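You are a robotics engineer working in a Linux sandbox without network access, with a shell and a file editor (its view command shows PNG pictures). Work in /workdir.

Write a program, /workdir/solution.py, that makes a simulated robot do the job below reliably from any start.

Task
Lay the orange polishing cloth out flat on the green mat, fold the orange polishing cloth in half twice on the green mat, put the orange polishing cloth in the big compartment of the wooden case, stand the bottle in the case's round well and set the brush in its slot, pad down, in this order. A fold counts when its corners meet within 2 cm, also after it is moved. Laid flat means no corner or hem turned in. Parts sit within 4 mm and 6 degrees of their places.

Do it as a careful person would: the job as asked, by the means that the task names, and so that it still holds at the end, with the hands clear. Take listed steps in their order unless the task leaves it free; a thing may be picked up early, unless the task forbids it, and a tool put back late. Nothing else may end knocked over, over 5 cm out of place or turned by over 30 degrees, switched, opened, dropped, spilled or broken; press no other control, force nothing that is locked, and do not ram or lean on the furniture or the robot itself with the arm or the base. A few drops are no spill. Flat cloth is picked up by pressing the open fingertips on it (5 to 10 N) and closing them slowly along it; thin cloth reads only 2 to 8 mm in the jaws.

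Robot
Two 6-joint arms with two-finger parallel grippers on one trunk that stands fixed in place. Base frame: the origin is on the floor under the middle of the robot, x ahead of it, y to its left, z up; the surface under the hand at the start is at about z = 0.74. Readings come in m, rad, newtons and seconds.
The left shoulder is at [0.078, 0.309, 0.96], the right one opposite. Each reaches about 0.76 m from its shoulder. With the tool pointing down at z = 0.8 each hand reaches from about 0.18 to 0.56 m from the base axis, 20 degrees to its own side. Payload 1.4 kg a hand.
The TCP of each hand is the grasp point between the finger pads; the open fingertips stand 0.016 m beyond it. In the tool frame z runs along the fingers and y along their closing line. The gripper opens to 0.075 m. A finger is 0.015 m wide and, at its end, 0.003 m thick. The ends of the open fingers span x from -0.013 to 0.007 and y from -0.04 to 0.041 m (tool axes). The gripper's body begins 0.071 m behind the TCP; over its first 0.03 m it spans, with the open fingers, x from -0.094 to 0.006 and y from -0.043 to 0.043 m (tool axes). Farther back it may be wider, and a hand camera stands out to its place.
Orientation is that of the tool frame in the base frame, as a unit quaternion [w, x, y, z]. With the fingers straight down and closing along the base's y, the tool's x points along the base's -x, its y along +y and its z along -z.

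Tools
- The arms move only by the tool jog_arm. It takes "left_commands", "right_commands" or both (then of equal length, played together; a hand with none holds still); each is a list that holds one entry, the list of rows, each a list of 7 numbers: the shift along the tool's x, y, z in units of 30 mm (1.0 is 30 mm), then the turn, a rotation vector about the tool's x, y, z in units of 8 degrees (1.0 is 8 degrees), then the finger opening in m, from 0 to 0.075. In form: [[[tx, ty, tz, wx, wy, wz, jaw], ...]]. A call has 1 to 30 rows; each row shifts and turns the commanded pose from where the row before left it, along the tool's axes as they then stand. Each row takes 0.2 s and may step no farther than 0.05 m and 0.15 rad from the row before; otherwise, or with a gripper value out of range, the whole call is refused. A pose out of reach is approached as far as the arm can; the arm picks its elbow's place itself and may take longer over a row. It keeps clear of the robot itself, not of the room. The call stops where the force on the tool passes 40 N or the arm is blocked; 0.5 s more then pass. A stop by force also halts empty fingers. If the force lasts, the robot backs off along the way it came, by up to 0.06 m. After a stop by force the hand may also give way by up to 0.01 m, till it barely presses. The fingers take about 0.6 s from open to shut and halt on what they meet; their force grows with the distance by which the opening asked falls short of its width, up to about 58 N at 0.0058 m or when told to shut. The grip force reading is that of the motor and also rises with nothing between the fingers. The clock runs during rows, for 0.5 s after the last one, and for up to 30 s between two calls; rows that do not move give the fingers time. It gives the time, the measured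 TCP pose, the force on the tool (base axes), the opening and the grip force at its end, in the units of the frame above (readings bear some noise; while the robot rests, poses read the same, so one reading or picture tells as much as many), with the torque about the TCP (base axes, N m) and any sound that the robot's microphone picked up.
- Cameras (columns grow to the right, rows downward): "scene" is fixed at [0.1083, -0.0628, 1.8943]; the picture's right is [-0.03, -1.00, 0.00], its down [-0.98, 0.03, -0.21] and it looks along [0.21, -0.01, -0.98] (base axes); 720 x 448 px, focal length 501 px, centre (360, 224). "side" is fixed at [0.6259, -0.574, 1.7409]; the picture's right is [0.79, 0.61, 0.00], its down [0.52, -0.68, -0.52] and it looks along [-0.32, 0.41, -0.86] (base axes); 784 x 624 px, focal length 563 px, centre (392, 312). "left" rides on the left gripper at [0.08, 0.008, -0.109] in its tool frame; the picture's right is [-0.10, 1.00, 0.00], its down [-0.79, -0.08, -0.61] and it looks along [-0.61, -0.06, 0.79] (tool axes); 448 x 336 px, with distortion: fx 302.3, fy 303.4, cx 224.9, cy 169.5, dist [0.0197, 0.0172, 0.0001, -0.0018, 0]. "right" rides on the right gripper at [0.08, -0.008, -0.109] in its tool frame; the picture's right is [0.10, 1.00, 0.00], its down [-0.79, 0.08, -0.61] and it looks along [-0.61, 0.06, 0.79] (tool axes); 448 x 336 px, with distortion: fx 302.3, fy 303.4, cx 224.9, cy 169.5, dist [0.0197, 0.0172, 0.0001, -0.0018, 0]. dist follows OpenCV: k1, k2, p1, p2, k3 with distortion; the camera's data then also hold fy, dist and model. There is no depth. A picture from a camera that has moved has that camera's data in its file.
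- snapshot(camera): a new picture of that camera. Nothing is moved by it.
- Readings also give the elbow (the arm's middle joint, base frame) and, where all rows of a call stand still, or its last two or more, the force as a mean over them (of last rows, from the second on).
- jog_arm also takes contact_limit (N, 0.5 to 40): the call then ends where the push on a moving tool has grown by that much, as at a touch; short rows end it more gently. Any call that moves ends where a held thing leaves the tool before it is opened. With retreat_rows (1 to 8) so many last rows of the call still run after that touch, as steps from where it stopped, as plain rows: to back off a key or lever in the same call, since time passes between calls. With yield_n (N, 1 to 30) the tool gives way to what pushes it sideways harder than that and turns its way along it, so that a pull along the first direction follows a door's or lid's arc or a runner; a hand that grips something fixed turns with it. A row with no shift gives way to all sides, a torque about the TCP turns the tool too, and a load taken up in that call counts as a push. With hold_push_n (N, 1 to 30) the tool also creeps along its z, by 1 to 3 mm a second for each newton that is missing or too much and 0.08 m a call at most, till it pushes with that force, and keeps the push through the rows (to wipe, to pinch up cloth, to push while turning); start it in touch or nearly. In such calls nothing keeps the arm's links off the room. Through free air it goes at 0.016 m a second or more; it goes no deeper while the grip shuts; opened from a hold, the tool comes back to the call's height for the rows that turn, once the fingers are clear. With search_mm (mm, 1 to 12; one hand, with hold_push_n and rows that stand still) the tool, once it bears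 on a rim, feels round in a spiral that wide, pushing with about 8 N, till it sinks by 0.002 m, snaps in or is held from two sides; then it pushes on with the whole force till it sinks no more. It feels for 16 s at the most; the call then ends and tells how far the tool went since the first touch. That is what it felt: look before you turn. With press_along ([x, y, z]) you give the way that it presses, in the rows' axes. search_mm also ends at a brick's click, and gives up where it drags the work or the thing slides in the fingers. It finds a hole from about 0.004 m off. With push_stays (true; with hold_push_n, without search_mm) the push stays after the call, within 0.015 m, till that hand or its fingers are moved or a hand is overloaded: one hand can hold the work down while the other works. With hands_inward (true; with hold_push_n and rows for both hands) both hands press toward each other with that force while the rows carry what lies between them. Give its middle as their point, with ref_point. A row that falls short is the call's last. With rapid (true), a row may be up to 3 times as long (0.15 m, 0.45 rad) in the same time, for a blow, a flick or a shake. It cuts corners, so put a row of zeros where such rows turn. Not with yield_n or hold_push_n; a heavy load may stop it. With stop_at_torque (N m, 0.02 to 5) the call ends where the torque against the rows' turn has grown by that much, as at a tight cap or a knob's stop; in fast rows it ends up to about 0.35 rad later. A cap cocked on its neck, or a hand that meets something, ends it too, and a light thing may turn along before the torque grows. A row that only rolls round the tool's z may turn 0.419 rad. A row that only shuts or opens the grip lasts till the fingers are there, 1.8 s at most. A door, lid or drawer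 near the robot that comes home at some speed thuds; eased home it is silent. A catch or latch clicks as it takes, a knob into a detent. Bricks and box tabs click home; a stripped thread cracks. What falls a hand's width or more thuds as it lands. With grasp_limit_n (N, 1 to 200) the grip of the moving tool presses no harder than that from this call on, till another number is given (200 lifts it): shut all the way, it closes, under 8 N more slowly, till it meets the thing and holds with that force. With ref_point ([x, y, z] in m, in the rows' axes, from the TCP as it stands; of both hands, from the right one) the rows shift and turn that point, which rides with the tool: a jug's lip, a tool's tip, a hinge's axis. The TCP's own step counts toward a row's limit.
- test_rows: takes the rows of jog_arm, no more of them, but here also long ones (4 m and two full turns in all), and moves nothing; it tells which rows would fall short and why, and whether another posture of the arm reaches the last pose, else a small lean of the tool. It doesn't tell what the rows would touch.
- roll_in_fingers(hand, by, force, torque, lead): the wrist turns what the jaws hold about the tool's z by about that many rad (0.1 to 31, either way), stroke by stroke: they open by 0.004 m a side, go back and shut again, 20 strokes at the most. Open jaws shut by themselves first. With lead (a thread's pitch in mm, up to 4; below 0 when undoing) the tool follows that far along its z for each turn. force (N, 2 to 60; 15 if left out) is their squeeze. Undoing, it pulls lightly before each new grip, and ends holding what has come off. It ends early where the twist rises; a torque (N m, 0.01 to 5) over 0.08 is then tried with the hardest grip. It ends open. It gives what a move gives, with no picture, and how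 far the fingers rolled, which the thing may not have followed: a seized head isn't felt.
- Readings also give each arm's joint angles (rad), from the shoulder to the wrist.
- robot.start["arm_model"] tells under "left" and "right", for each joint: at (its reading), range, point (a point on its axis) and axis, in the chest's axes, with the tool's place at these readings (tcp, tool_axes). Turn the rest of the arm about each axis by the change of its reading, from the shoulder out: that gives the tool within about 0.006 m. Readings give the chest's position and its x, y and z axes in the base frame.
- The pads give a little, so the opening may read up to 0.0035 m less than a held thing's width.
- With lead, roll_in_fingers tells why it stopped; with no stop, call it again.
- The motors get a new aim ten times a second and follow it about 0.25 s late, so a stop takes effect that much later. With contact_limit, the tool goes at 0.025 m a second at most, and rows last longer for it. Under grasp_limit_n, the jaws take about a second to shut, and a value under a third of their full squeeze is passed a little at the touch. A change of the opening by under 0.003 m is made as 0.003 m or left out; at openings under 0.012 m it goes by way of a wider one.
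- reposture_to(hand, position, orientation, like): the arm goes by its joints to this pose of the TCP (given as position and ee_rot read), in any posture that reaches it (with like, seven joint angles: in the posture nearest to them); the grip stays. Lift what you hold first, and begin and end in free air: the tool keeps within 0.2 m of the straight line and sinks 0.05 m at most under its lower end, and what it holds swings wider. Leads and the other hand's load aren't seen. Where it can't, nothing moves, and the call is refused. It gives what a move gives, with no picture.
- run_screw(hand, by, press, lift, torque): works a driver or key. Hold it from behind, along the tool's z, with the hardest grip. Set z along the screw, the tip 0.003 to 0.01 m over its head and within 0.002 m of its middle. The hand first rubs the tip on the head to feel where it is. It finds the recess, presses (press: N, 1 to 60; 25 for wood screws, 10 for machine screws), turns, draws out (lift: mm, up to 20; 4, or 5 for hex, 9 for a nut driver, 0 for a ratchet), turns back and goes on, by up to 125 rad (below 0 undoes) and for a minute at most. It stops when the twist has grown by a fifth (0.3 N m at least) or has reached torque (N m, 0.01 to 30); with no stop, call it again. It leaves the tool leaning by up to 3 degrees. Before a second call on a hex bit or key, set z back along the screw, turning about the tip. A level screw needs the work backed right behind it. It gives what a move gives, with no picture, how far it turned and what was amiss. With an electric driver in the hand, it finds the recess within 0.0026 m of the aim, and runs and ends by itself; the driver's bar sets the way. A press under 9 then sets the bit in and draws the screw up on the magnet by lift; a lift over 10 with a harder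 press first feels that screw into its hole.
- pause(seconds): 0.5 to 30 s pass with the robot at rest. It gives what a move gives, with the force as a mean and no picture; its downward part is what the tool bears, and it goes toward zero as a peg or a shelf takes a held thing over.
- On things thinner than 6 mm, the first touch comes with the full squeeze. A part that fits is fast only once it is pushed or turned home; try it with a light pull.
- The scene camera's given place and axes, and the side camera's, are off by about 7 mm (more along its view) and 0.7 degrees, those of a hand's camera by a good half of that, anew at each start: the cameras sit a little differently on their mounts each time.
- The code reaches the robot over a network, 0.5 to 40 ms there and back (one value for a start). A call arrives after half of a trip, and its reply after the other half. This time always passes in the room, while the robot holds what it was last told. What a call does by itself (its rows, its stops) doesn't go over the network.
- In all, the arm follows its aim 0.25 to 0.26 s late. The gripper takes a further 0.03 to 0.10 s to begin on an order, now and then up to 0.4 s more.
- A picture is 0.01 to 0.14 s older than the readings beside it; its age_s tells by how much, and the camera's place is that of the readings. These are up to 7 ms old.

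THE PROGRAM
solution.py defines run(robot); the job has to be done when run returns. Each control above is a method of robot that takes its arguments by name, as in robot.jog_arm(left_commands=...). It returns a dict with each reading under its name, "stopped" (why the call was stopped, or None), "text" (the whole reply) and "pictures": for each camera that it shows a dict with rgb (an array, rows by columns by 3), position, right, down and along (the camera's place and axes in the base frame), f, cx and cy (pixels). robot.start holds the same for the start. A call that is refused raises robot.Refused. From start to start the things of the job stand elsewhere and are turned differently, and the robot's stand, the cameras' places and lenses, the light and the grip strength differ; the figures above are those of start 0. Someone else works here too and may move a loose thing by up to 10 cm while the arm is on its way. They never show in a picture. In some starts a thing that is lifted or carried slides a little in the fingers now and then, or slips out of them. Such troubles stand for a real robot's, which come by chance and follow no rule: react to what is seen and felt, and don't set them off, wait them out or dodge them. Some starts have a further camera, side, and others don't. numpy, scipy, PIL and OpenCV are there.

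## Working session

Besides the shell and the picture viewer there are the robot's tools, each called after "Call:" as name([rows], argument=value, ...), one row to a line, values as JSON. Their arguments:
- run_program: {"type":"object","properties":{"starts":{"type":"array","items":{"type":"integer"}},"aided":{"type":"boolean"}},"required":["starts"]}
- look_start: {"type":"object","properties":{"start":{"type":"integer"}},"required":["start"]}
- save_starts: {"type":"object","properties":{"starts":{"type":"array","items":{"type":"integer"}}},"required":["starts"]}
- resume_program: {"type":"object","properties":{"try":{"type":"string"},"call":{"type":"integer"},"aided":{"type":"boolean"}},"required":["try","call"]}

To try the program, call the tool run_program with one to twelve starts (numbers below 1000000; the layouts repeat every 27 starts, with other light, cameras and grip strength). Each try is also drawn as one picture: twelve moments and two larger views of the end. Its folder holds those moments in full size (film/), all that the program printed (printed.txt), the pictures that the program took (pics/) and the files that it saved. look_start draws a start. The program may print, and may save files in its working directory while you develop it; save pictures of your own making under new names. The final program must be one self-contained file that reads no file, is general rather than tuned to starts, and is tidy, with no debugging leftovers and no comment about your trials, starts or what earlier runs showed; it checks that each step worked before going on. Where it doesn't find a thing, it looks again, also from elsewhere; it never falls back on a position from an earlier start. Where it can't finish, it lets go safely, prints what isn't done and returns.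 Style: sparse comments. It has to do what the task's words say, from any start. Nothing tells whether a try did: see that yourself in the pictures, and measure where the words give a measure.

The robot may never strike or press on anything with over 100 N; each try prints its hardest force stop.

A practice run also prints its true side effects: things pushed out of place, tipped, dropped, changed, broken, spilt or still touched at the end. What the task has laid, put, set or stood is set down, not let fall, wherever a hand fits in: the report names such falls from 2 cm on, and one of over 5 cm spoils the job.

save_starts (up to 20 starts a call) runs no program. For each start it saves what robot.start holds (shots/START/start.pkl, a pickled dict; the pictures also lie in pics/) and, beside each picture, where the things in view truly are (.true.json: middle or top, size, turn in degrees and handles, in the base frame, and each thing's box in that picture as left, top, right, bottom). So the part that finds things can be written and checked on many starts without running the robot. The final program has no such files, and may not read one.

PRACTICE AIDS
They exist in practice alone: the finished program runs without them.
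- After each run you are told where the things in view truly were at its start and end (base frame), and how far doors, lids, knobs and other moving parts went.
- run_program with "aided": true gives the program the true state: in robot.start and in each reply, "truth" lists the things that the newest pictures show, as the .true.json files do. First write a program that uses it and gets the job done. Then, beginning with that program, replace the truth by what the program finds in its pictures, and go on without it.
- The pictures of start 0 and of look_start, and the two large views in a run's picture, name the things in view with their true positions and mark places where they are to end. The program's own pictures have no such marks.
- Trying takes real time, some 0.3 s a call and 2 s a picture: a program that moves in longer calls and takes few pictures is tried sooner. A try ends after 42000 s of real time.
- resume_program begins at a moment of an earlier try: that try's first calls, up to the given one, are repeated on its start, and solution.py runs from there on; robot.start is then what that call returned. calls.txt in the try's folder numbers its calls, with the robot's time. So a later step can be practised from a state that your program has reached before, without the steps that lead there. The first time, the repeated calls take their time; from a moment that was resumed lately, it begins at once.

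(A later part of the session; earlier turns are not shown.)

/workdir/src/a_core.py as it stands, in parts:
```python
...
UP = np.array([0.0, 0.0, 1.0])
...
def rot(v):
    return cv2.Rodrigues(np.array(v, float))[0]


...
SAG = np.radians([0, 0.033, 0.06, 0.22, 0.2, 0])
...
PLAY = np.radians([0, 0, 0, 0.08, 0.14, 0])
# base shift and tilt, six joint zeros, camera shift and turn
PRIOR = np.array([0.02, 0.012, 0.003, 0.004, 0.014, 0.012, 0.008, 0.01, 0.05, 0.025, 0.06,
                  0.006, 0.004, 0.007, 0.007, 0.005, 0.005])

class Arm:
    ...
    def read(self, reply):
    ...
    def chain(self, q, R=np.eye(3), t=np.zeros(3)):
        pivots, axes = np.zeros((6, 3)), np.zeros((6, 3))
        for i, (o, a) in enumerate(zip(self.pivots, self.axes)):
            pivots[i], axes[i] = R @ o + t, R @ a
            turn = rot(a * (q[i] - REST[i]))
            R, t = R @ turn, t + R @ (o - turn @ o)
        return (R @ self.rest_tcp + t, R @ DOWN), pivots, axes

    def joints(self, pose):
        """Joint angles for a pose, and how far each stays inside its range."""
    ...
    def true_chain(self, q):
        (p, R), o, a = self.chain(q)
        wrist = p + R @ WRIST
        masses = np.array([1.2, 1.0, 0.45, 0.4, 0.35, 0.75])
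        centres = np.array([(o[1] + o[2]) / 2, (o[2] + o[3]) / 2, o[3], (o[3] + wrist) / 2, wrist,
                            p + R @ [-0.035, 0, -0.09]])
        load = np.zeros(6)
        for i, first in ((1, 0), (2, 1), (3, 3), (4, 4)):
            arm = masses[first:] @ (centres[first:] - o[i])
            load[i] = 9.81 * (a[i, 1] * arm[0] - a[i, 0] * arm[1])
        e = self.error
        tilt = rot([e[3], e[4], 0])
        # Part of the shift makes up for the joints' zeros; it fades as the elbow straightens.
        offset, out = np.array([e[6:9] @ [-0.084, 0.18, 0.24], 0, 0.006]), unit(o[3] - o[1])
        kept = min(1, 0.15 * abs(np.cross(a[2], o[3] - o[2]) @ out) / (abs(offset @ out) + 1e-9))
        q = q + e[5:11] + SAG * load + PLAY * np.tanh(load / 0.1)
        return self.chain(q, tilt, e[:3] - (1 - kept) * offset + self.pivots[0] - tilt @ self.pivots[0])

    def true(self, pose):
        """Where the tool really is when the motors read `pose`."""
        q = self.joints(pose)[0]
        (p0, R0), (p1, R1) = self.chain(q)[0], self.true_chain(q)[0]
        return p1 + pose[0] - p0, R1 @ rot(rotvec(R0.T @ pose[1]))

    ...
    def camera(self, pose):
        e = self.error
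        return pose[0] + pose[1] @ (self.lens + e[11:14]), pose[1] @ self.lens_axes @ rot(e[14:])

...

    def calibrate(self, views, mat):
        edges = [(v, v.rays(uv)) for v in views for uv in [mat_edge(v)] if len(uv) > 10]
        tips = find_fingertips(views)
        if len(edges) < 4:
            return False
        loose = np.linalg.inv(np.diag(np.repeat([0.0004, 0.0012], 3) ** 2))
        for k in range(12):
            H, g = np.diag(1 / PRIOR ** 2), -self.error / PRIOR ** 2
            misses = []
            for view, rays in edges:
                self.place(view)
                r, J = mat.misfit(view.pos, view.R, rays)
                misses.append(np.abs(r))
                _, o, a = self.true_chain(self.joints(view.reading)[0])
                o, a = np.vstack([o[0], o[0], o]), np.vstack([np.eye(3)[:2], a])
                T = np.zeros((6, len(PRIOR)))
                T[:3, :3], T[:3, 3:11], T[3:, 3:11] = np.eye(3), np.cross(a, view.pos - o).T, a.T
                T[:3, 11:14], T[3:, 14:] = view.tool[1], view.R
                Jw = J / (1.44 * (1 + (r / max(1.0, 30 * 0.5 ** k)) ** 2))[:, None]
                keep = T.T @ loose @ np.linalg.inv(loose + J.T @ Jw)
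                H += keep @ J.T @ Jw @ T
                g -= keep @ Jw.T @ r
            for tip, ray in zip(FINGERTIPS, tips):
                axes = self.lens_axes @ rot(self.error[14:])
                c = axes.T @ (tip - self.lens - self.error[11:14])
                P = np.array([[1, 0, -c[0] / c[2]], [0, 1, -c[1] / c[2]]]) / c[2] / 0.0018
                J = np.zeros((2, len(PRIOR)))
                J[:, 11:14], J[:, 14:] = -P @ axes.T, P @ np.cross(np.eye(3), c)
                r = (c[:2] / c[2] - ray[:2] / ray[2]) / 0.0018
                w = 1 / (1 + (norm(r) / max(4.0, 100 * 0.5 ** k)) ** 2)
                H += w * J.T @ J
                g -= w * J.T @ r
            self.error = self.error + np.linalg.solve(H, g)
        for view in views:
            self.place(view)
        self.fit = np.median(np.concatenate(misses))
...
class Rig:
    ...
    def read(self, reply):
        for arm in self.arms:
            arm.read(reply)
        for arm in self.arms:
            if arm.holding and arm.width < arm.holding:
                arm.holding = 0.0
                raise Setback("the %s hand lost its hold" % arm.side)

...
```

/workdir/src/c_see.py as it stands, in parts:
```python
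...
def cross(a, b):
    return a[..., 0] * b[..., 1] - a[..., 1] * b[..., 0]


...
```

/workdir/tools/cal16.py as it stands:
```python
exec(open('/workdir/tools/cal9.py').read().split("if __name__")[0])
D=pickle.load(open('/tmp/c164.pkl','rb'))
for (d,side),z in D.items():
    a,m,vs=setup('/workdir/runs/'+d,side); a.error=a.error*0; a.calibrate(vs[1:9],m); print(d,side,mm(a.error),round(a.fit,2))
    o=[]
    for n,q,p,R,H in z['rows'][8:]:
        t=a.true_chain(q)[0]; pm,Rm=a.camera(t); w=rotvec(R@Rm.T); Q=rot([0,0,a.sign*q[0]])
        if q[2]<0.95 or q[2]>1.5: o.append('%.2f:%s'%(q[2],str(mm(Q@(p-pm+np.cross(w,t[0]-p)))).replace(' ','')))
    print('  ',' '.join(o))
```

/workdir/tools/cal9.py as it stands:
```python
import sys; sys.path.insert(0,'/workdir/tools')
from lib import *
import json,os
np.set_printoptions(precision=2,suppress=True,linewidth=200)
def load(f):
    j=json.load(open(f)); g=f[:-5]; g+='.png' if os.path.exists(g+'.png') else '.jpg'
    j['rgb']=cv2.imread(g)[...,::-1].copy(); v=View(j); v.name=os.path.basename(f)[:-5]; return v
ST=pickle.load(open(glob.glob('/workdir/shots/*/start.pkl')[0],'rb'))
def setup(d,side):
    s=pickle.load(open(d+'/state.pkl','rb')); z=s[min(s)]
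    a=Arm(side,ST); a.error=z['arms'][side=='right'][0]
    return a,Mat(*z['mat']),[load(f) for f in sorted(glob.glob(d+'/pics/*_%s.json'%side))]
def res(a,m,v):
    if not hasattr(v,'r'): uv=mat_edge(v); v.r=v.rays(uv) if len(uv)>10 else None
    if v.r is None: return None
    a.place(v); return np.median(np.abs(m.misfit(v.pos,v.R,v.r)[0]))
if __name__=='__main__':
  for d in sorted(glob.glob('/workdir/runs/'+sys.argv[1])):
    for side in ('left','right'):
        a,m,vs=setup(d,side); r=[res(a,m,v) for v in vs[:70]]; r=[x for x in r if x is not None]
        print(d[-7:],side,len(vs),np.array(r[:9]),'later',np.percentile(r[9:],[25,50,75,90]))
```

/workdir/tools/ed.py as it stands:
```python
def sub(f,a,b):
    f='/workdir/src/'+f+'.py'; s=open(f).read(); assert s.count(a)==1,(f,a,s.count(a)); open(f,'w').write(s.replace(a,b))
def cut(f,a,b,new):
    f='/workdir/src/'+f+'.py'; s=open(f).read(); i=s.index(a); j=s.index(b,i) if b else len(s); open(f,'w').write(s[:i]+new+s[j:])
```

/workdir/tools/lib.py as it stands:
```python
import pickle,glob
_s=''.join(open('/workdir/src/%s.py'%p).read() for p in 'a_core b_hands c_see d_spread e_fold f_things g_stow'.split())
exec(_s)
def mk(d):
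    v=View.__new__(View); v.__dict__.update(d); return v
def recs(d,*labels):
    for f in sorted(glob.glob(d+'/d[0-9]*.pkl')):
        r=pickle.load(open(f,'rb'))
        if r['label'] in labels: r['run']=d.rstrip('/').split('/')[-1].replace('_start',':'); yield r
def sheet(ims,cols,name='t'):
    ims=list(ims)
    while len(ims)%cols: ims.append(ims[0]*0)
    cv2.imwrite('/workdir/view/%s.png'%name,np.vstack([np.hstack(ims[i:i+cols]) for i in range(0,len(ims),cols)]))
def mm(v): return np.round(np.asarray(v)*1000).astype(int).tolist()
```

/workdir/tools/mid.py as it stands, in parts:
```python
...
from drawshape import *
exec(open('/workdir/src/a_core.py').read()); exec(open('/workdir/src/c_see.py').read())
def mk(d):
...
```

```bash
cd /workdir && python3 - <<'EOF'
exec(open('tools/ed.py').read())
cut('a_core',"""        tilt = rot([e[3], e[4], 0])""","""    def true(self, pose):""","""        # Of the base's error, less shows as the elbow straightens; the mat's share of it stays.
        own, tilt = np.array([e[6:9] @ [-0.084, 0.18, 0.24] + e[17], e[18], e[2]]), np.array([e[3], e[4], 0])
        lever, slip = np.cross(a[2], o[3] - o[2]), own + np.cross(tilt, o[3] - o[0])
        shown = min(1, 0.155 * abs(lever @ (o[3] - o[1])) / (abs(slip @ (o[3] - o[1])) + 1e-9))
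        R = rot(shown * tilt)
        q = q + e[5:11] + SAG * load + PLAY * np.tanh(load / 0.1)
        return self.chain(q, R, e[:3] - (1 - shown) * own + o[0] - R @ o[0])

""")
sub('a_core',"0.007, 0.005, 0.005])","0.007, 0.005, 0.005, 0.006, 0.006])")
sub('a_core',"# base shift and tilt, six joint zeros, camera shift and turn","# base shift and tilt, six joint zeros, camera shift and turn, the base's own share of the shift")
s=open('src/a_core.py').read().replace("rot(e[14:])","rot(e[14:17])").replace("rot(self.error[14:])","rot(self.error[14:17])").replace("J[:, 14:] =","J[:, 14:17] =");open('src/a_core.py','w').write(s)
cut('a_core',"""                _, o, a = self.true_chain(self.joints(view.reading)[0])""","""                Jw = J / (1.44""","""                T = self.slopes(view)
""")
sub('a_core',"""    def calibrate(self, views, mat):
""","""    def slopes(self, view):
        \"\"\"The twist of the camera for a change of each part of the error.\"\"\"
        q, error, twists = self.joints(view.reading)[0], self.error, []
        p0, R0 = self.camera(self.true_chain(q)[0])
        for self.error in error + 1e-4 * np.eye(len(error)):
            p, R = self.camera(self.true_chain(q)[0])
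            twists.append([*(p - p0), *(R @ R0.T)[[2, 0, 1], [1, 2, 0]]])
        self.error = error
        return np.array(twists).T / 1e-4

    def calibrate(self, views, mat):
""")
s=open('tools/cal9.py').read().replace("a.error=z['arms'][side=='right'][0]","a.error=np.r_[z['arms'][side=='right'][0],0,0][:19]");open('tools/cal9.py','w').write(s)
s=open('tools/cal16.py').read().replace("a.calibrate(vs[1:9],m)","a.calibrate(vs[1:9]+[vs[17],vs[26]],m)");open('tools/cal16.py','w').write(s)
EOF
cat tools/ed.py; time python3 tools/cal16.py; cat src/dev.py
```

```text
def sub(f,a,b):
    f='/workdir/src/'+f+'.py'; s=open(f).read(); assert s.count(a)==1,(f,a,s.count(a)); open(f,'w').write(s.replace(a,b))
def cut(f,a,b,new):
    f='/workdir/src/'+f+'.py'; s=open(f).read(); i=s.index(a); j=s.index(b,i) if b else len(s); open(f,'w').write(s[:i]+new+s[j:])
164_start21 left [-18, 2, -1, -5, -21, 1, 10, -12, -68, 8, 67, -1, -1, -1, 5, 0, 2, -3, -3] 0.42
   1.70:[1,2,-1] 0.92:[-3,-1,1] 0.85:[-3,-1,1] 0.78:[-3,-1,1] 0.71:[-3,-1,1] 0.63:[-3,0,0] 1.69:[-1,1,1] 0.91:[-1,-1,1] 0.83:[0,1,-1] 0.77:[0,1,0] 0.69:[0,1,-1] 0.61:[1,1,-1]
164_start21 right [1, -2, 0, -2, -9, -7, 0, -2, -11, -24, -4, -2, 0, 3, 2, 0, 0, 0, 0] 0.27
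   1.70:[0,-1,0] 0.90:[0,0,0] 0.82:[1,0,0] 0.76:[1,-1,0] 0.67:[1,-1,0] 0.61:[1,-1,0] 1.70:[-1,-1,0] 0.91:[0,-1,0] 0.84:[0,-1,0] 0.77:[0,-1,0] 0.70:[0,-1,0] 0.63:[0,0,0]
164_start7 left [9, -3, 0, 4, -25, 10, 20, 3, 55, 4, -6, 1, 0, -2, 2, -2, -1, 2, -1] 0.4
   1.70:[0,-3,-6] 0.90:[-1,0,0] 0.84:[-2,0,0] 0.77:[-2,0,0] 0.70:[-2,0,0] 0.62:[-2,1,0] 1.69:[0,-1,2] 0.88:[0,1,0] 0.82:[1,1,0] 0.75:[0,2,0] 0.68:[0,1,0] 0.61:[0,1,0]
164_start7 right [-7, -5, -1, 1, -11, -13, 5, -7, 15, -16, 14, 8, -3, -6, -2, 4, 2, 0, 0] 0.16
   1.69:[0,-1,1] 0.88:[0,0,0] 0.80:[1,0,0] 0.74:[0,1,0] 0.66:[0,1,0] 0.56:[0,0,0] 1.70:[0,-1,0] 0.92:[0,-1,0] 0.85:[0,-1,0] 0.78:[0,-1,0] 0.71:[0,-1,0] 0.62:[0,-1,0]
164_start9 left [-38, 6, 4, 2, -8, 2, 7, -7, -111, -5, 16, -1, -2, 0, 3, -3, 1, 3, -5] 0.29
   1.71:[0,1,0] 0.90:[0,0,0] 0.82:[0,0,0] 0.75:[0,0,0] 0.70:[0,0,0] 0.63:[0,-1,0] 1.70:[0,0,0] 0.89:[0,0,0] 0.82:[0,0,0] 0.74:[-1,0,0] 0.67:[-1,-1,0] 0.61:[-1,0,0]
164_start9 right [-1, 6, -3, -4, -17, -20, 10, -2, 61, -31, 31, 3, 2, -5, -5, -5, -2, 4, -3] 0.22
   0.89:[0,0,0] 0.82:[0,0,0] 0.75:[0,0,0] 0.68:[0,0,0] 0.60:[0,0,0] 1.70:[0,0,0] 0.90:[0,-1,1] 0.83:[0,-1,0] 0.76:[0,-1,0] 0.69:[0,-1,0] 0.61:[0,-2,0]


# ---- DEV
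import pickle, base64, time as _time
np.set_printoptions(precision=3, suppress=True, linewidth=170)
import builtins
def print(*a, **k):
    with open('log.txt', 'a') as f: builtins.print(*a, file=f, **k)
LIMIT = 600
class Spy:
    def __init__(s, robot):
        s.r = robot; s.start = robot.start; s.Refused = robot.Refused; s.truth = {}; s.n = 0; s.t = 0
        s.note(robot.start)
    def note(s, r):
        for x in r.get('truth', []): s.truth[x['name']] = x
        s.t = r.get('time', s.t)
    def __getattr__(s, k):
        def f(**kw):
            if s.t > LIMIT: raise Failed('dev limit')
            r = getattr(s.r, k)(**kw); s.n += 1; s.note(r)
            if k == 'jog_arm':
                for l in r['text'].split('\n'):
                    if 'out of reach' in l: print('   !', s.n, l[:170])
                if r['stopped'] and 'contact_limit' not in kw: print('   ! stopped', s.n, r['stopped'][11:90], [f.name for f in __import__('traceback').extract_stack()][-5:-2], r['left_wrist_force'], r['right_wrist_force'], r['left_position'], r['right_position'])
            return r
        return f
def tru(rig, P):
    P = np.array(P, float); m = np.array(rig.robot.truth['green mat']['top'])
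    P[..., :2] = (P[..., :2] - m[:2]) @ rig.mat.R[:2, :2].T + rig.mat.centre
    return P
def own(rig): return tru(rig, rig.robot.truth['orange polishing cloth']['own_corners'])
def mm(v): return np.round(np.asarray(v) * 1000).astype(int).tolist()
_states = {}
def checkpoint(rig, **extra):
    _states[rig.robot.n] = dict(mat=(rig.mat.centre, rig.mat.yaw), fixed=rig.fixed, wood=rig.wood, obstacles=rig.obstacles, case=rig.case and (rig.case.p, rig.case.R), extra=extra, truth=dict(rig.robot.truth),
        arms=[(a.error, a.command, a.jaw, a.holding, a.body) for a in rig.arms])
    pickle.dump(_states, open('state.pkl', 'wb'))
def say(rig, what, look=False, **extra):
    if look: keep(rig, what, rig.overview()[::-1])
    checkpoint(rig, **extra)
    t = rig.robot.truth.get('orange polishing cloth')
    if t is None or what in ('over', 'stowed', 'cal'): print('[%d %.0fs] %s' % (rig.robot.n, rig.robot.t, what)); return
    print('[%d %.0fs] %s open %.2f top %d' % (rig.robot.n, rig.robot.t, what, t['lies_open'], 1000 * (t['top_z'] - TABLE)),
          str(mm(own(rig) - at(rig.mat.centre))).replace(' ', ''), 'w', mm([a.width * 10 for a in rig.arms]))
    if t['top_z'] < 0.7: raise Failed('fell')
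def begin(robot):
    rig = Rig(Spy(robot))
    if RESUME:
        now = np.r_[rig.left.reading[0], rig.right.reading[0]]
        def off(z):
            a, b = z[1]['truth'].get('orange polishing cloth'), rig.robot.truth.get('orange polishing cloth')
            return norm(np.r_[z[1]['arms'][0][1][0], z[1]['arms'][1][1][0]] - now) + (norm(np.array(a['own_corners']) - b['own_corners']) if b else 0)
        n, s = min(pickle.loads(base64.b64decode(RESUME)), key=off)
        if 'orange polishing cloth' not in rig.robot.truth:
            rig.robot.snapshot(camera='scene'); n, s = min(pickle.loads(base64.b64decode(RESUME)), key=off); n += 1
        rig.mat = Mat(*s['mat']); rig.fixed = s['fixed']; rig.robot.n = n
        rig.robot.truth = {**s['truth'], **rig.robot.truth}
        for a, z in zip(rig.arms, s['arms']): a.error, a.command, a.jaw, a.holding, a.body = z
        rig.wood, rig.obstacles = s['wood'], s['obstacles']
        rig.extra = s['extra']; rig.edge = -0.185
        if s.get('case'): rig.case = Case(*s['case'])
        if not any(a.holding for a in rig.arms) and all(tip(a)[2] > 0.15 for a in rig.arms):
            for a in rig.arms: a.astray = True
            rig.park()
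    else:
        rig.calibrate(); say(rig, 'cal')
    return rig
real_run = run
def spreadof(rig):
    c = own(rig); return '%d/%d' % (mm(np.linalg.norm(c[:, None, :2] - c[:, :2], axis=2).max()), mm(np.linalg.norm(c[:, None] - c, axis=2).max()))
def run(robot):
    try: main(robot)
    except Exception:
        import traceback; print('EXC', traceback.format_exc().strip().split('\n')[-1], [(f.name, f.lineno) for f in traceback.extract_tb(__import__('sys').exc_info()[2])][1:-2])
_data = []; _moved = []
def keep(rig, label, views, **extra):
    t = rig.robot.truth.get('orange polishing cloth')
    _data.append(dict(label=label, n=rig.robot.n, views=[dict(v.__dict__) for v in views], mat=(rig.mat.centre, rig.mat.yaw), own=own(rig) if t else None,
                      truth=dict(rig.robot.truth), tips=[tip(a) if a.holding else None for a in rig.arms], **extra))
    pickle.dump(_data[-1], open('d%03d.pkl' % len(_data), 'wb'))
def tell(rig, what, thing, view=None):
    name = {'Bottle': 'cleaner bottle', 'Brush': 'record brush', 'Case': 'wooden case'}[type(thing).__name__]
    t = rig.robot.truth.get(name)
    if view is not None: keep(rig, what, [view], thing=(type(thing).__name__, thing.p, thing.R))
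    if t is None: print('  [%d] %s %s' % (rig.robot.n, what, name), mm(thing.p), 's%.2f' % thing.score); return
    c = thing.p + thing.R[:, 2] * {'Bottle': 0.049, 'Brush': 0.015, 'Case': 0.018}[type(thing).__name__]
    T = tru(rig, t['centre'])
    cs = rig.robot.truth.get('wooden case')
    print('  [%d] %-9s %-6s err %s s%.2f tilt %.1f/%s yaw %.1f/%s' % (rig.robot.n, what, name.split()[-1], np.round((c - T) * 1000, 1), thing.score, np.degrees(np.arccos(min(1, thing.R[2, 2]))), t['tilt'],
          np.degrees(heading(thing.R[:, 0]) - rig.mat.yaw), t['yaw'] + 90), 'in case', mm(np.array(t['centre']) - [*cs['centre'][:2], TABLE]) if cs else '')
def shot(rig, arm, label): keep(rig, label, [rig.look(arm)])
def all3(rig, label, third='side'):
    for cam in (rig.left, rig.right, third if third in rig.fixed else 'scene'): shot(rig, cam, label)
def closeups(rig, what):
    rig.park(); views = rig.overview()[::-1]
    c = at(tru(rig, rig.robot.truth['orange polishing cloth']['centre']))
    keep(rig, what, views + [inspect(rig, rig.left, c, 0.17)])
    rig.park(); say(rig, what)
real	0m6.187s
user	0m6.211s
sys	0m0.136s
```

```bash
cd /workdir && python3 - <<'EOF'
exec(open('tools/ed.py').read())
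sub('a_core',"R = rot(shown * tilt)","R = rot(shown * tilt - (1 - shown) * e[19] * UP)")
sub('a_core',"0.005, 0.006, 0.006])","0.005, 0.006, 0.006, 0.012])")
sub('a_core',"the base's own share of the shift","the base's own share of shift and yaw")
s=open('tools/cal9.py').read().replace("0,0][:19]","0,0,0][:20]");open('tools/cal9.py','w').write(s)
sub('dev',"        rig.wood, rig.obstacles = s['wood']","        for a in rig.arms: a.error = np.r_[a.error, 0, 0, 0][:20]\n        rig.wood, rig.obstacles = s['wood']")
EOF
time python3 tools/cal16.py
```

```text
164_start21 left [-17, 4, 1, -5, -17, 6, 10, -10, -72, 11, 66, -1, -1, -1, 4, 1, 2, 2, 3, -16] 0.24
   1.70:[0,1,0] 0.92:[-1,0,0] 0.85:[0,0,0] 0.78:[0,0,0] 0.71:[0,0,0] 0.63:[0,0,0] 1.69:[0,1,1] 0.91:[-1,0,1] 0.83:[-1,0,0] 0.77:[0,0,0] 0.69:[0,0,0] 0.61:[0,0,0]
164_start21 right [1, -2, 0, -2, -9, -7, 0, -2, -11, -24, -4, -2, 0, 3, 2, 0, 0, 0, 0, 0] 0.27
   1.70:[0,-1,0] 0.90:[0,0,0] 0.82:[1,0,0] 0.76:[1,-1,0] 0.67:[1,-1,0] 0.61:[1,-1,0] 1.70:[-1,-1,0] 0.91:[0,-1,0] 0.84:[0,-1,0] 0.77:[0,-1,0] 0.70:[0,-1,0] 0.63:[0,0,0]
164_start7 left [10, -2, -2, 5, -27, 12, 15, 5, 56, 4, -5, 1, 0, -2, 3, -3, -2, 3, -1, -12] 0.21
   1.70:[0,-3,-6] 0.90:[-1,0,0] 0.84:[-1,0,0] 0.77:[-1,0,0] 0.70:[-1,0,0] 0.62:[-1,0,0] 1.69:[0,-2,2] 0.88:[1,1,0] 0.82:[1,1,0] 0.75:[0,1,0] 0.68:[0,1,0] 0.61:[0,1,0]
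164_start7 right [-7, -5, -1, 1, -11, -13, 5, -7, 15, -16, 14, 8, -3, -6, -2, 4, 2, 0, 0, 0] 0.16
   1.69:[0,-1,1] 0.88:[0,0,0] 0.80:[1,0,0] 0.74:[0,1,0] 0.66:[0,1,0] 0.56:[0,0,0] 1.70:[0,-1,0] 0.92:[0,-1,0] 0.85:[0,-1,0] 0.78:[0,-1,0] 0.71:[0,-1,0] 0.62:[0,-1,0]
164_start9 left [-38, 7, 3, 0, -8, 0, 9, -12, -107, -5, 14, -1, -2, 0, 3, -4, 1, 4, -1, -3] 0.28
   1.71:[0,0,0] 0.90:[0,-1,1] 0.82:[0,0,0] 0.75:[0,0,0] 0.70:[0,0,0] 0.63:[0,0,0] 1.70:[0,0,0] 0.89:[0,-1,0] 0.82:[0,-1,0] 0.74:[-1,-1,0] 0.67:[-2,-5,0] 0.61:[-3,-7,1]
164_start9 right [-1, 6, -3, -4, -17, -20, 10, -2, 61, -31, 31, 3, 2, -5, -5, -5, -2, 4, -3, -1] 0.22
   0.89:[0,0,0] 0.82:[0,0,0] 0.75:[0,0,0] 0.68:[0,0,0] 0.60:[0,0,0] 1.70:[0,0,0] 0.90:[0,-1,1] 0.83:[0,-1,0] 0.76:[0,-1,0] 0.69:[0,-1,0] 0.61:[0,-3,0]
real	0m6.653s
user	0m6.671s
sys	0m0.110s
```

```bash
cd /workdir && cat src/b_hands.py src/e_fold.py src/h_run.py
```

```text
# ---------------------------------------------------------------- fingertips on the table

POINT = np.array([0.005, 0, TIP])
HULL = np.array([[0.115, 0.03, -0.085], [0.115, -0.03, -0.085], [-0.094, 0.043, -0.071],
                 [-0.094, -0.043, -0.071], [0.006, 0.043, -0.071], [0.006, -0.043, -0.071]])
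BALLS = np.array([[-0.01, 0, -0.035, 0.028], [-0.045, 0, -0.1, 0.055], [-0.045, 0, -0.165, 0.067],
                  [-0.05, 0, -0.23, 0.065], [0.085, 0, -0.11, 0.035]])
ROLL = 1.8
GAP = 0.046
LIGHT = 0.3


def tipped(xy, height, R):
    """The pose that puts the fingertips at this place."""
    return at(xy, height) - R @ POINT, R


def tip(arm):
    p, R = arm.pose
    return p + R @ POINT - at([0, 0])


def facing(R):
    """The yaw of an orientation, whatever its lean."""
    axis = np.cross(R[:, 2], -UP)
    upright = rot(unit(axis) * np.arctan2(norm(axis), -R[2, 2])) @ R
    return heading(-upright[:, 0])


def clearance(rig, pose):
    """How far the gripper's body and camera keep off the table, the things on it and the trunk."""
    p, R = pose
    hull = p + HULL @ R.T - at([0, 0])
    gaps = hull[:, 2]
    for centre, half, top in rig.obstacles:
        gaps = np.minimum(gaps, np.maximum((np.abs(hull[:, :2] - centre) - half).max(1) - 0.012, hull[:, 2] - top))
    wrist, lens = p + R @ WRIST, p + R @ BALLS[4, :3]
    return np.array([gaps.min() - 0.008, max(wrist[0] - 0.22, wrist[2] - 1.03),
                     max(lens[0] - 0.2, lens[2] - 0.93, abs(lens[1]) - 0.38)])


def clear(rig, pose):
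    return clearance(rig, pose).min() > 0


def apart(poses):
    """The gap between the two hands."""
    sets = []
    for arm, (p, R) in poses.items():
        pivots = arm.chain(arm.joints((p, R))[0])[1]
        sets.append((np.vstack([p + BALLS[:, :3] @ R.T, pivots[3], (pivots[2] + pivots[3]) / 2]),
                     np.r_[BALLS[:, 3], 0.053, 0.045]))
    (a, ra), (b, rb) = sets
    return (np.linalg.norm(a[:, None] - b, axis=2) - ra[:, None] - rb).min()


def rollable(arm, xy, yaw):
    return arm.bearing(xy) + np.clip(wrap(yaw - arm.bearing(xy)), -ROLL, ROLL)


def reach(rig, arm, xy, height, yaw, least=0.0, skew=0.0):
    """Fingertips at this place, leaning by `least` or as much more as is needed; `skew` keeps the wrist to its side."""
    out = arm.bearing(xy) - arm.sign * skew
    axis = np.array([np.sin(out), -np.cos(out), 0])
    upright, best = tool(rollable(arm, xy, yaw)), None
    for tilt in np.r_[np.arange(least, 1.45, 0.04), np.arange(least - 0.04, -0.6, -0.04)]:
        pose = tipped(xy, height, rot(tilt * axis) @ upright)
        margin = arm.margin(pose) if clear(rig, pose) else -9
        if margin > 0.12:
            return pose
        if best is None or margin > best[0]:
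            best = margin, pose
    return best[1]


def nearest(rig, arm, xy, height, R, beside=None):
    """Fingertips at this place, the tool turned from R no more than joints, trunk and the other hand's pose demand."""
    ideal = tipped(xy, height, R)
    shift, turned = arm.nominal(ideal)[0] - ideal[0], arm.nominal(ideal)[1]

    def misses(change):
        pose = tipped(xy, height, rot(change) @ R)
        room = apart({arm: pose, rig.other(arm): beside}) - 0.03 if beside else 0
        slack = arm.joints((pose[0] + shift, rot(change) @ turned))[1] - 0.12
        return np.r_[change * [1, 1, 1.5], 15 * np.minimum(np.r_[slack, 6 * clearance(rig, pose), 6 * room], 0)]

    return tipped(xy, height, rot(least_squares(misses, np.zeros(3), xtol=1e-3).x) @ R)


def carry(rig, paths, speed=0.2, least=0.3, skew=0.0, **options):
    """Takes fingertips through waypoints (x, y, height, yaw); `least` and `skew` hold for both hands, or come in pairs."""
    least, skew = (dict(zip(rig.arms, np.broadcast_to(value, 2))) for value in (least, skew))
    last = {arm: np.r_[arm.aim[0] + arm.aim[1] @ POINT - at([0, 0]), facing(arm.aim[1])] for arm in paths}
    tilt = {arm: np.arccos(min(1, -arm.aim[1][2, 2])) for arm in paths}
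    goals = {arm: [] for arm in paths}
    for i in range(max(len(path) for path in paths.values())):
        ends = {arm: np.array(path[min(i, len(path) - 1)], float) for arm, path in paths.items()}
        for arm in paths:
            for w in (last[arm], ends[arm]):
                w[3] = rollable(arm, w, w[3])
        count = max(max(norm(ends[a][:3] - last[a][:3]) / (0.2 * speed), abs(ends[a][3] - last[a][3]) / 0.11)
                    for a in paths)
        count = max(1, int(np.ceil(count)))
        for arm, k in product(paths, range(count)):
            w = last[arm] + (ends[arm] - last[arm]) * (k + 1) / count
            tilt[arm] += np.clip(least[arm] - tilt[arm], -0.07, 0.07)
            goals[arm].append(reach(rig, arm, w[:2], w[2], w[3], tilt[arm], skew[arm]))
        last = ends
    return rig.move(goals, speed=0.21, **options)


def pinch_tool(rig, arm, xy, ridge, slack=0.7, least=0.0, beside=None, flips=(0, np.pi)):
    """An orientation that sets both fingertips down, about `ridge` running between them, or None."""
    out, other = arm.bearing(xy), rig.other(arm)
    options = product(flips, np.linspace(-slack, slack, 2 * int(slack / 0.1) + 1), np.arange(least, 0.66, 0.05))
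    options = sorted(options, key=lambda o: 2 * abs(o[1]) + 1.2 * o[2] + 0.3 * abs(wrap(ridge + o[0] + o[1] - out)))
    for (margin, room), (flip, turn, tilt) in product(((0.1, 0.04), (0.1, 0.015), (0.04, 0.015)), options):
        yaw = ridge + flip + turn
        if abs(wrap(yaw - out)) < ROLL + 0.15 * (len(flips) == 1):
            R = tool(yaw, tilt * np.sign(np.cos(yaw - out)))
            low = tipped(xy, 0, R)
            if (arm.margin(low) > margin and arm.margin(tipped(xy, 0.03, R)) > margin - 0.02 and clear(rig, low)
                    and apart({arm: low, other: beside or other.aim}) > room):
                return R
    return None


def hover(rig, places, gap, height=0.07):
    """Holds each hand over its place so that its camera has the place in sight."""
    poses = {}
    for arm, (xy, R) in places.items():
        sight = R @ unit([-0.36, 0, 1])
        p = at(xy) - R @ arm.lens
        poses[arm] = p + sight * (TABLE + height - (p + R @ POINT)[2]) / sight[2], R
        if arm.margin(poses[arm]) < 0.02 or not clear(rig, poses[arm]):
            poses[arm] = reach(rig, arm, xy, height, facing(R), np.arccos(min(1, -R[2, 2])))
    return rig.swing(poses, jaw=gap)


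def pinch(rig, places, gap=GAP, push=6.0, floor=0.0, ease=0.0):
    """Each arm presses its open fingertips on the cloth at its (xy, orientation) and shuts them.
    At the opening `ease` they stop pressing: the ridge then stands, and stays in their middle."""
    def bear(steps):
        rig.send({arm: [(arm.pressing(tipped(xy, floor, R), force), jaw) for force, jaw in steps]
                  for arm, (xy, R) in places.items()})

    down = {arm: [tipped(xy, floor + h, R) for h in (0.03, 0.008)] for arm, (xy, R) in places.items()}
    if not rig.move(down, speed=0.12, jaw=gap):
        return None
    bear([(force, gap) for force in np.linspace(0, push, 4)])
    if ease:
        bear([(push, jaw) for jaw in np.linspace(gap, ease, int((gap - ease) / 0.005) + 1)[1:]] + [(LIGHT, ease)] * 3)
        bear([(LIGHT, jaw) for jaw in np.linspace(ease, 0, 5)[1:]])
    else:
        rig.grip(list(places), 0, 4)
    rig.move({arm: tipped(xy, floor + 0.015, R) for arm, (xy, R) in places.items()}, speed=0.1)
    return all([clasps(arm) for arm in places])


def clasps(arm):
    """Whether there is cloth in the shut jaws; if so, each move from now on watches that it stays."""
    arm.holding = 0.0007 if arm.width > 0.0007 else 0.0
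    return bool(arm.holding)


def unclasp(rig, arms, gap):
    for arm in arms:
        arm.holding = 0.0
    rig.grip(arms, gap, 2)


def back_off(rig, arms):
    """Draws each hand back along its fingers and up."""
    poses = {arm: arm.aim for arm in arms if tip(arm)[2] < 0.13}
    if poses:
        rig.swing({arm: (p - 0.04 * R[:, 2] + UP * max(0.01, 0.06 - tip(arm)[2]), R) for arm, (p, R) in poses.items()})


def let_go(rig, arms, gap=0.025):
    unclasp(rig, arms, gap)
    back_off(rig, arms)


def iron(rig, places, gap=GAP + 0.004, shift=(0, 0), push=2.5):
    """Undoes a pinch: the fingertips bear lightly on the cloth and spread it as they open."""
    rig.move({arm: tipped(xy, 0.006, R) for arm, (xy, R) in places.items()}, speed=0.1)
    for arm in places:
        arm.holding = 0.0
    rig.send({arm: [(arm.pressing(tipped(xy + t * np.array(shift), 0, R), push), t * gap)
                    for t in (0, 0, 0.25, 0.5, 0.75, 1, 1)] for arm, (xy, R) in places.items()})
    rig.move({arm: [tipped(xy + shift, h, R) for h in (0.01, 0.04)] for arm, (xy, R) in places.items()}, speed=0.12)


def stroke(rig, strokes):
    """Each arm sets its shut fingertips on the cloth and drags it along its (from, to, force)."""
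    tools = {}
    for arm, (start, end, _) in strokes.items():
        far = max(start, end, key=lambda xy: norm(xy - arm.base))
        yaw = arm.bearing(far) - 1.5 * arm.sign * (norm(far - arm.base) > 0.57)
        tools[arm] = reach(rig, arm, far, 0.01, yaw, 0.3)[1]
    rig.swing({arm: reach(rig, arm, strokes[arm][0], 0.06, facing(R), np.arccos(-R[2, 2]))
               for arm, R in tools.items()}, jaw=0)
    rig.move({arm: [tipped(strokes[arm][0], h, R) for h in (0.03, 0.006)] for arm, R in tools.items()}, speed=0.12)
    count = 1 + int(max(norm(end - start) for start, end, _ in strokes.values()) / 0.01)
    shares = np.r_[0, 0, np.arange(1, count + 1) / count, 1]
    rig.send({arm: [(arm.pressing(tipped(start + (end - start) * t, 0, tools[arm]), push), 0) for t in shares]
              for arm, (start, end, push) in strokes.items()})
    rig.move({arm: [tipped(strokes[arm][1], h, R) for h in (0.01, 0.03)] for arm, R in tools.items()}, speed=0.12)
    rig.park()


# ---------------------------------------------------------------- folding and packing the cloth

BRINK = (-0.04, 0.07), (-0.015, 0.04), (0.03, 0.028)
G1, E1, I1, P1, G2, E2, P2, D2 = 0.07, 0.024, 0.018, 7.0, 0.074, 0.025, 9.0, 0.0  # DEV
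TURN, SY = 0.8, -0.05  # DEV
BEND2, RUN2, TRAIL2, HB2 = 0.08, 0.02, 0.1, 0.035  # DEV
GP, LE2, LE3 = 0.036, 0.7, 0.7  # DEV


def unmoved(view, shape):
    """Whether a hand's camera still finds the cloth where the survey did."""
    cloth, bare = (view.sample(mask, shape.grid.points(0.004)) > 0.5 for mask in cloth_pixels(view))
    depth = shape.depth()
    steep = np.linalg.norm(shape.grid.xy - view.pos[:2], axis=-1) < 1.6 * (view.pos[2] - TABLE)
    wrong = steep & bare & (depth > 0.012) | largest(steep & cloth) & (depth < -0.015) & (depth > -0.035)
    if wrong.sum() * shape.grid.step ** 2 > 1e-4: print('   unmoved', int(wrong.sum() * shape.grid.step ** 2 * 1e6)); _moved.append((view.__dict__, shape.mask, shape.grid.origin)); pickle.dump(_moved, open('moved.pkl', 'wb'))  # DEV
    return wrong.sum() * shape.grid.step ** 2 < 0.0005


def fold_once(rig, shape):
    """Both hands lift the cloth by its middle line and draw it over the table's edge, one half on the other."""
    mat, places = rig.mat, {}
    corners = shape.box()[0]
    hems = {side: (corners[1, side] + corners[-1, side]) / 2 for side in (1, -1)}
    centre, across = (hems[1] + hems[-1]) / 2, unit(hems[1] - hems[-1])
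    yaw = heading(across) - np.pi / 2
    for arm in rig.arms:
        xy = rim(shape, centre, arm.sign * across) - arm.sign * I1 * across
        R = pinch_tool(rig, arm, xy, yaw - arm.sign * np.pi / 2, 0.5, 0, rig.home(rig.other(arm)), [0])
        must(R is not None, "the cloth is out of reach")
        print('   TOOL %s %.2f %.2f' % (arm.side, facing(R) - yaw, np.arccos(-R[2, 2])))  # DEV
        places[arm] = xy, R
    must(hover(rig, places, G1) and all(unmoved(rig.look(arm), shape) for arm in places), "the cloth has been moved")
    if not pinch(rig, places, G1, P1, ease=E1):
        iron(rig, places, OPEN)
        raise Setback("the pinch missed the cloth")
    shot(rig, rig.left, 'g'); shot(rig, rig.right, 'g'); say(rig, 'pinched1')  # DEV
    span, middle = between(rig), (tip(rig.left) + tip(rig.right))[:2] / 2

    def go(*path, **options):
        must(rig.move({arm: [nearest(rig, arm, xy + arm.sign * span / 2 * way(course + np.pi / 2), height,
                                     rot([0, 0, course - yaw]) @ R) for xy, height, course in path]
                       for arm, (_, R) in places.items()}, **options))

    def along(x, *path, **options):
        go(*[(mat.point(x + s, lane(rig)), height, mat.yaw) for s, height in path], **options)

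    crease = np.clip(mat.local([0.48, 0])[0], -0.02, 0.1) - 0.015
    go((middle, 0.06, yaw), (middle, 0.14, yaw), speed=0.1)
    along(rig.edge, *[(s, 0.14) for s in np.linspace(0.12, -0.045, 5)], rest=2)
    shot(rig, 'side' if 'side' in rig.fixed else 'scene', 'g'); say(rig, 'hang1')  # DEV
    along(rig.edge, *BRINK, (crease - rig.edge - 0.02, 0.022), (crease - rig.edge, 0.008), speed=0.12, rest=1)
    shot(rig, rig.right, 'g'); say(rig, 'down1')  # DEV
    rig.left.holding = rig.right.holding = 0.0
    along(crease, (0.012, 0.008), speed=0.06, jaw=0.02, rest=2)
    along(crease, (0.045, 0.01), speed=0.06, jaw=OPEN)
    shot(rig, rig.right, 'g')  # DEV
    along(crease, (0.055, 0.05), speed=0.08)


def rim(shape, centre, outward):
    """The middle of the outline's side that faces this way."""
    d = shape.ring - centre
    far = (d @ outward)[(np.abs(cross(d, outward)) < 0.03) & (d @ outward > 0.03)]
    must(len(far), "the cloth has been moved")
    return centre + np.median(far) * outward


def wedge(rig, shape, centre, yaw, stack):
    """One finger of the left hand bears on the folded cloth while the other wedges under its crease, which runs along
    `yaw` to the left of the centre. Unlike a pinch, this takes all layers."""
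    arm, gap, outward = rig.left, GP, way(yaw + np.pi / 2)
    inner = centre + 0.035 * outward

    def closing(width, tilt, rise=0.0):
        lean = np.arcsin(min(stack / (width + 0.003), 0.55))
        R, toe = tool(yaw, tilt, -lean), np.array([min(0.005, 0.04 * tilt - 0.003), -width / 2, TIP])
        return (at(inner, min(stack, np.sin(lean) * (width + 0.003)) + rise) - R @ toe, R), toe

    def bearing(width, push):
        pose, toe = closing(width, tilt)
        return arm.pressing(pose, push, toe)

    tilt = max(np.arange(0, 0.65, 0.05), key=lambda t: min(0.12, *(arm.margin(closing(w, t)[0]) for w in (gap, 0.006))))
    must(arm.margin(closing(gap, tilt)[0]) > 0.03, "the cloth is out of reach")
    must(hover(rig, {arm: (inner, tool(yaw, tilt))}, gap))
    view = rig.look(arm)
    must(unmoved(view, shape), "the cloth has been moved")
    inner = rim(Shape([view], Grid(inner, 0.06, 0.0005), height=stack), centre, outward) - (gap - 0.008) * outward
    must(rig.move({arm: [closing(gap, tilt, rise)[0] for rise in (0.04, 0.006)]}, speed=0.1))
    rig.send({arm: [(bearing(gap, push), gap) for push in (0, 2.5, 5, 5)]
              + [(bearing(width, 5), width) for width in np.arange(gap - 0.004, 0.011, -0.004)]
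              + [(bearing(0.006, 5), 0)] * 2})
    shot(rig, arm, 'f'); say(rig, 'shut tilt %.2f' % tilt)  # DEV
    must(clasps(arm), "the left hand missed the crease")
    return inner, tilt


def fold_twice(rig, shape):
    """The right hand gathers both layers of the strip at its middle and lays half on half."""
    arm = rig.right
    centre, yaw, _ = shape.misfit(STRIP)
    xy = centre + D2 * way(yaw)
    R = pinch_tool(rig, arm, xy, yaw, 0.1, flips=[0])
    must(R is not None, "the cloth is out of reach")
    places = {arm: (xy, R)}
    must(hover(rig, places, G2) and unmoved(rig.look(arm), shape), "the cloth has been moved")
    c0 = own(rig); order = np.lexsort((c0[:, 2], c0[:, 1] > centre[1]))  # DEV
    pinch(rig, places, G2, P2, ease=E2)
    shot(rig, arm, 'f'); checkpoint(rig); print('  [%d] shut2 tilt %.2f' % (rig.robot.n, np.arccos(-R[2, 2])), str(mm((own(rig) - c0)[order, :2].T[::-1])).replace(' ', ''), 'w', mm(arm.width * 10))  # DEV
    must(arm.holding, "the pinch missed the cloth")
    lay_square(rig, yaw, np.arccos(min(1, -R[2, 2])))


def lead(rig, arm, origin, yaw, tilt, path, speed=0.1, rest=0):
    """Takes a hand, a crease along `yaw` in its jaws, through (shift to the left, height, lean)."""
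    poses = [nearest(rig, arm, origin + s * way(yaw + np.pi / 2), height, tool(yaw, tilt, lean))
             for s, height, lean in path]
    must(rig.move({arm: poses}, speed=speed, rest=rest))


def lay_square(rig, yaw, tilt):
    mat, arm = rig.mat, rig.right

    def go(*path, **options):
        must(rig.move({arm: [nearest(rig, arm, xy, height, tool(course + np.pi / 2, tilt, lean))
                             for xy, height, course, lean in path]}, **options))

    last = mat.yaw + TURN
    crease = mat.point(-0.05, np.clip(SY - mat.centre[1], -0.07, 0.08)) + 0.05 * way(last)
    pivot = crease - (0.11 + RUN2) * way(last) + BEND2 * way(last + np.pi / 2)
    brink = mat.point(rig.edge, mat.local(pivot)[1] - BEND2)
    go(*[(tip(arm), height, yaw - np.pi / 2, 0) for height in (0.08, 0.14)], speed=0.1)
    go(*[(w[:2], 0.14, w[2], 0) for w in np.linspace([*tip(arm)[:2], yaw - np.pi / 2],
                                                     [*(brink - 0.045 * way(mat.yaw)), mat.yaw], 9)[1:]], rest=2)
    shot(rig, arm, 'f'); say(rig, 'hang2')  # DEV
    go(*[(brink + s * way(mat.yaw), height, mat.yaw, 0.5) for s, height in BRINK],
       *[(pivot + BEND2 * way(course - np.pi / 2) + TRAIL2 * way(course), HB2, course, LE2)
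         for course in np.linspace(mat.yaw, last, 7)],
       (crease, 0.016, last, LE2), speed=0.1, rest=1)
    shot(rig, arm, 'f'); say(rig, 'down2')  # DEV
    unclasp(rig, [arm], 0.022)
    go((crease + 0.03 * way(last), 0.018, last, LE2), (crease + 0.04 * way(last), 0.06, last, 0.3), speed=0.08)


def pack(rig, shape):
    """The cloth hangs flat from the upright hand; its tail is drawn over the bay's wall to keep all layers taut."""
    centre, yaw, _ = shape.misfit(SQUARE)
    yaw = rig.mat.yaw + TURN + wrap(yaw - rig.mat.yaw - TURN, np.pi / 2) - np.pi / 2
    crease, tilt = wedge(rig, shape, centre, yaw, 0.006)
    lead(rig, rig.left, crease, yaw, tilt, [(-0.005, 0.03, -0.3), (-0.03, 0.08, 0), (-0.06, 0.125, 0), (-0.06, 0.17, 0)])
    bay, yaw = rig.case.point(BAY), heading(rig.case.R[:, 1]) - np.pi / 2
    lead(rig, rig.left, bay, yaw, tilt, [(0.11, 0.17, 0), (0.11, 0.13, 0)], speed=0.15, rest=2)
    shot(rig, rig.left, 'h'); checkpoint(rig)  # DEV
    lead(rig, rig.left, bay, yaw, tilt, [(0.075, 0.105, 0.1), (0.03, 0.075, 0.4), (-0.005, 0.05, 0.7), (-0.03, 0.03, LE3),
                               (-0.046, 0.022, LE3)], rest=1)
    unclasp(rig, [rig.left], 0.018)
    lead(rig, rig.left, bay, yaw, tilt, [(-0.058, 0.03, LE3), (-0.078, 0.052, LE3), (-0.078, 0.1, 0.5)], speed=0.08)


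def on_case(rig):
    """The cloth in or on the case, whose wood is of its hue but darker."""
    rig.left.jaw = OPEN
    view = inspect(rig, rig.left, at(rig.case.point(BAY), FLOOR), 0.24)
    keep(rig, 'bay', [view])  # DEV
    return Shape([view], Grid(rig.case.point((0, 0)), 0.24, 0.001), height=FLOOR + 0.004, dimmest=-0.55)


def is_packed(rig):
    shape = on_case(rig)
    if shape.area > 0.001: print('   bay', spreadof(rig), mm(shape.misfit(SQUARE)[2]), mm(np.ptp(shape.ring, axis=0)), mm(np.abs([rig.case.local(xy) - BAY for xy in shape.ring]).max(0)))  # DEV
    return shape.fits(SQUARE, 0.014) and max(np.abs(rig.case.local(xy) - BAY).max() for xy in shape.ring) < 0.083


def fetch(rig):
    """Takes hold of the cloth if it lies in the case or on top of it."""
    arm = rig.left
    for _ in range(3):
        rig.park()
        on_table = survey(rig).area
        shape = on_case(rig)
        in_bay = np.abs((shape.grid.xy - rig.case.point(BAY)) @ rig.case.R[:2, :2]).max(-1) < 0.045
        if shape.area > 0.001 and shape.depth()[in_bay].max() > 0.02:
            spot = shape.deepest(in_bay), FLOOR
        elif shape.area > 0.001 and on_table < 0.003 and shape.depth().max() > 0.015:
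            spot = shape.deepest(), RIM
        else:
            return False
        if take_top(rig, [arm], *spot):
            return True
        release(rig, [arm])
    return False


def advance(rig, step, shape, size):
    """Tries the step, and again if the cloth is left as it was; returns the outline that comes of it."""
    for _ in range(3):
        try:
            step(rig, shape)
            done = True
        except Setback as setback:
            print('  setback', step.__name__, setback)  # DEV
            must(not any(arm.holding for arm in rig.arms), setback)
            done = False
        release(rig, rig.arms)
        shape = survey(rig)
        say(rig, step.__name__ + ' %s' % (mm([shape.misfit(z)[2] for z in (FLAT, STRIP, SQUARE)]) if shape.area > 0.001 else None))  # DEV
        if shape.area > 0.001: print('   spread', spreadof(rig), 'extents', mm(cv2.minAreaRect(shape.ring.astype(np.float32))[1]), 'yaw %.2f' % shape.misfit(size)[1])  # DEV
        if done or not shape.fits(size, 0.007 if size == FLAT else 0.012):
            break
    return shape


def fold_and_pack(rig):
    for attempt in range(10):
        try:
            shape = advance(rig, fold_once, spread(rig, attempt > 0), FLAT)
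            must(shape.fits(STRIP, 0.011), "the first fold is askew")
            shape = advance(rig, fold_twice, shape, STRIP)
            must(shape.fits(SQUARE, 0.011), "the second fold is askew")
            locate_case(rig)
            advance(rig, pack, shape, SQUARE)
            must(is_packed(rig), "the cloth does not lie folded in the case")
            return
        except Setback as setback:
            print("Spreading the cloth anew:", setback)
        if not any(arm.holding for arm in rig.arms):
            fetch(rig)
    raise Failed("the cloth would not stay folded")


# ---------------------------------------------------------------- the job

def job(rig):
    """Yields what is still to be done, before each step."""
    yield "the cloth, the bottle and the brush"
    rig.calibrate()
    locate_case(rig)
    say(rig, 'cal')  # DEV
    fold_and_pack(rig)
    yield "the bottle and the brush"
    stow(rig, Bottle)
    yield "the brush"
    stow(rig, Brush)
    yield "the bottle"
    if not is_stowed(rig, Bottle):
        stow(rig, Bottle)
    yield "the cloth"
    must(is_packed(rig), "it no longer lies folded in the case")


def run(robot):
    rig, left_over = Rig(robot), None
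    try:
        for left_over in job(rig):
            pass
        print("The cloth, the bottle and the brush are in the case.")
    except (Failed, robot.Refused) as trouble:
        print("Not put away: %s (%s)." % (left_over, trouble))
        put_down(rig)
    rig.park()
```

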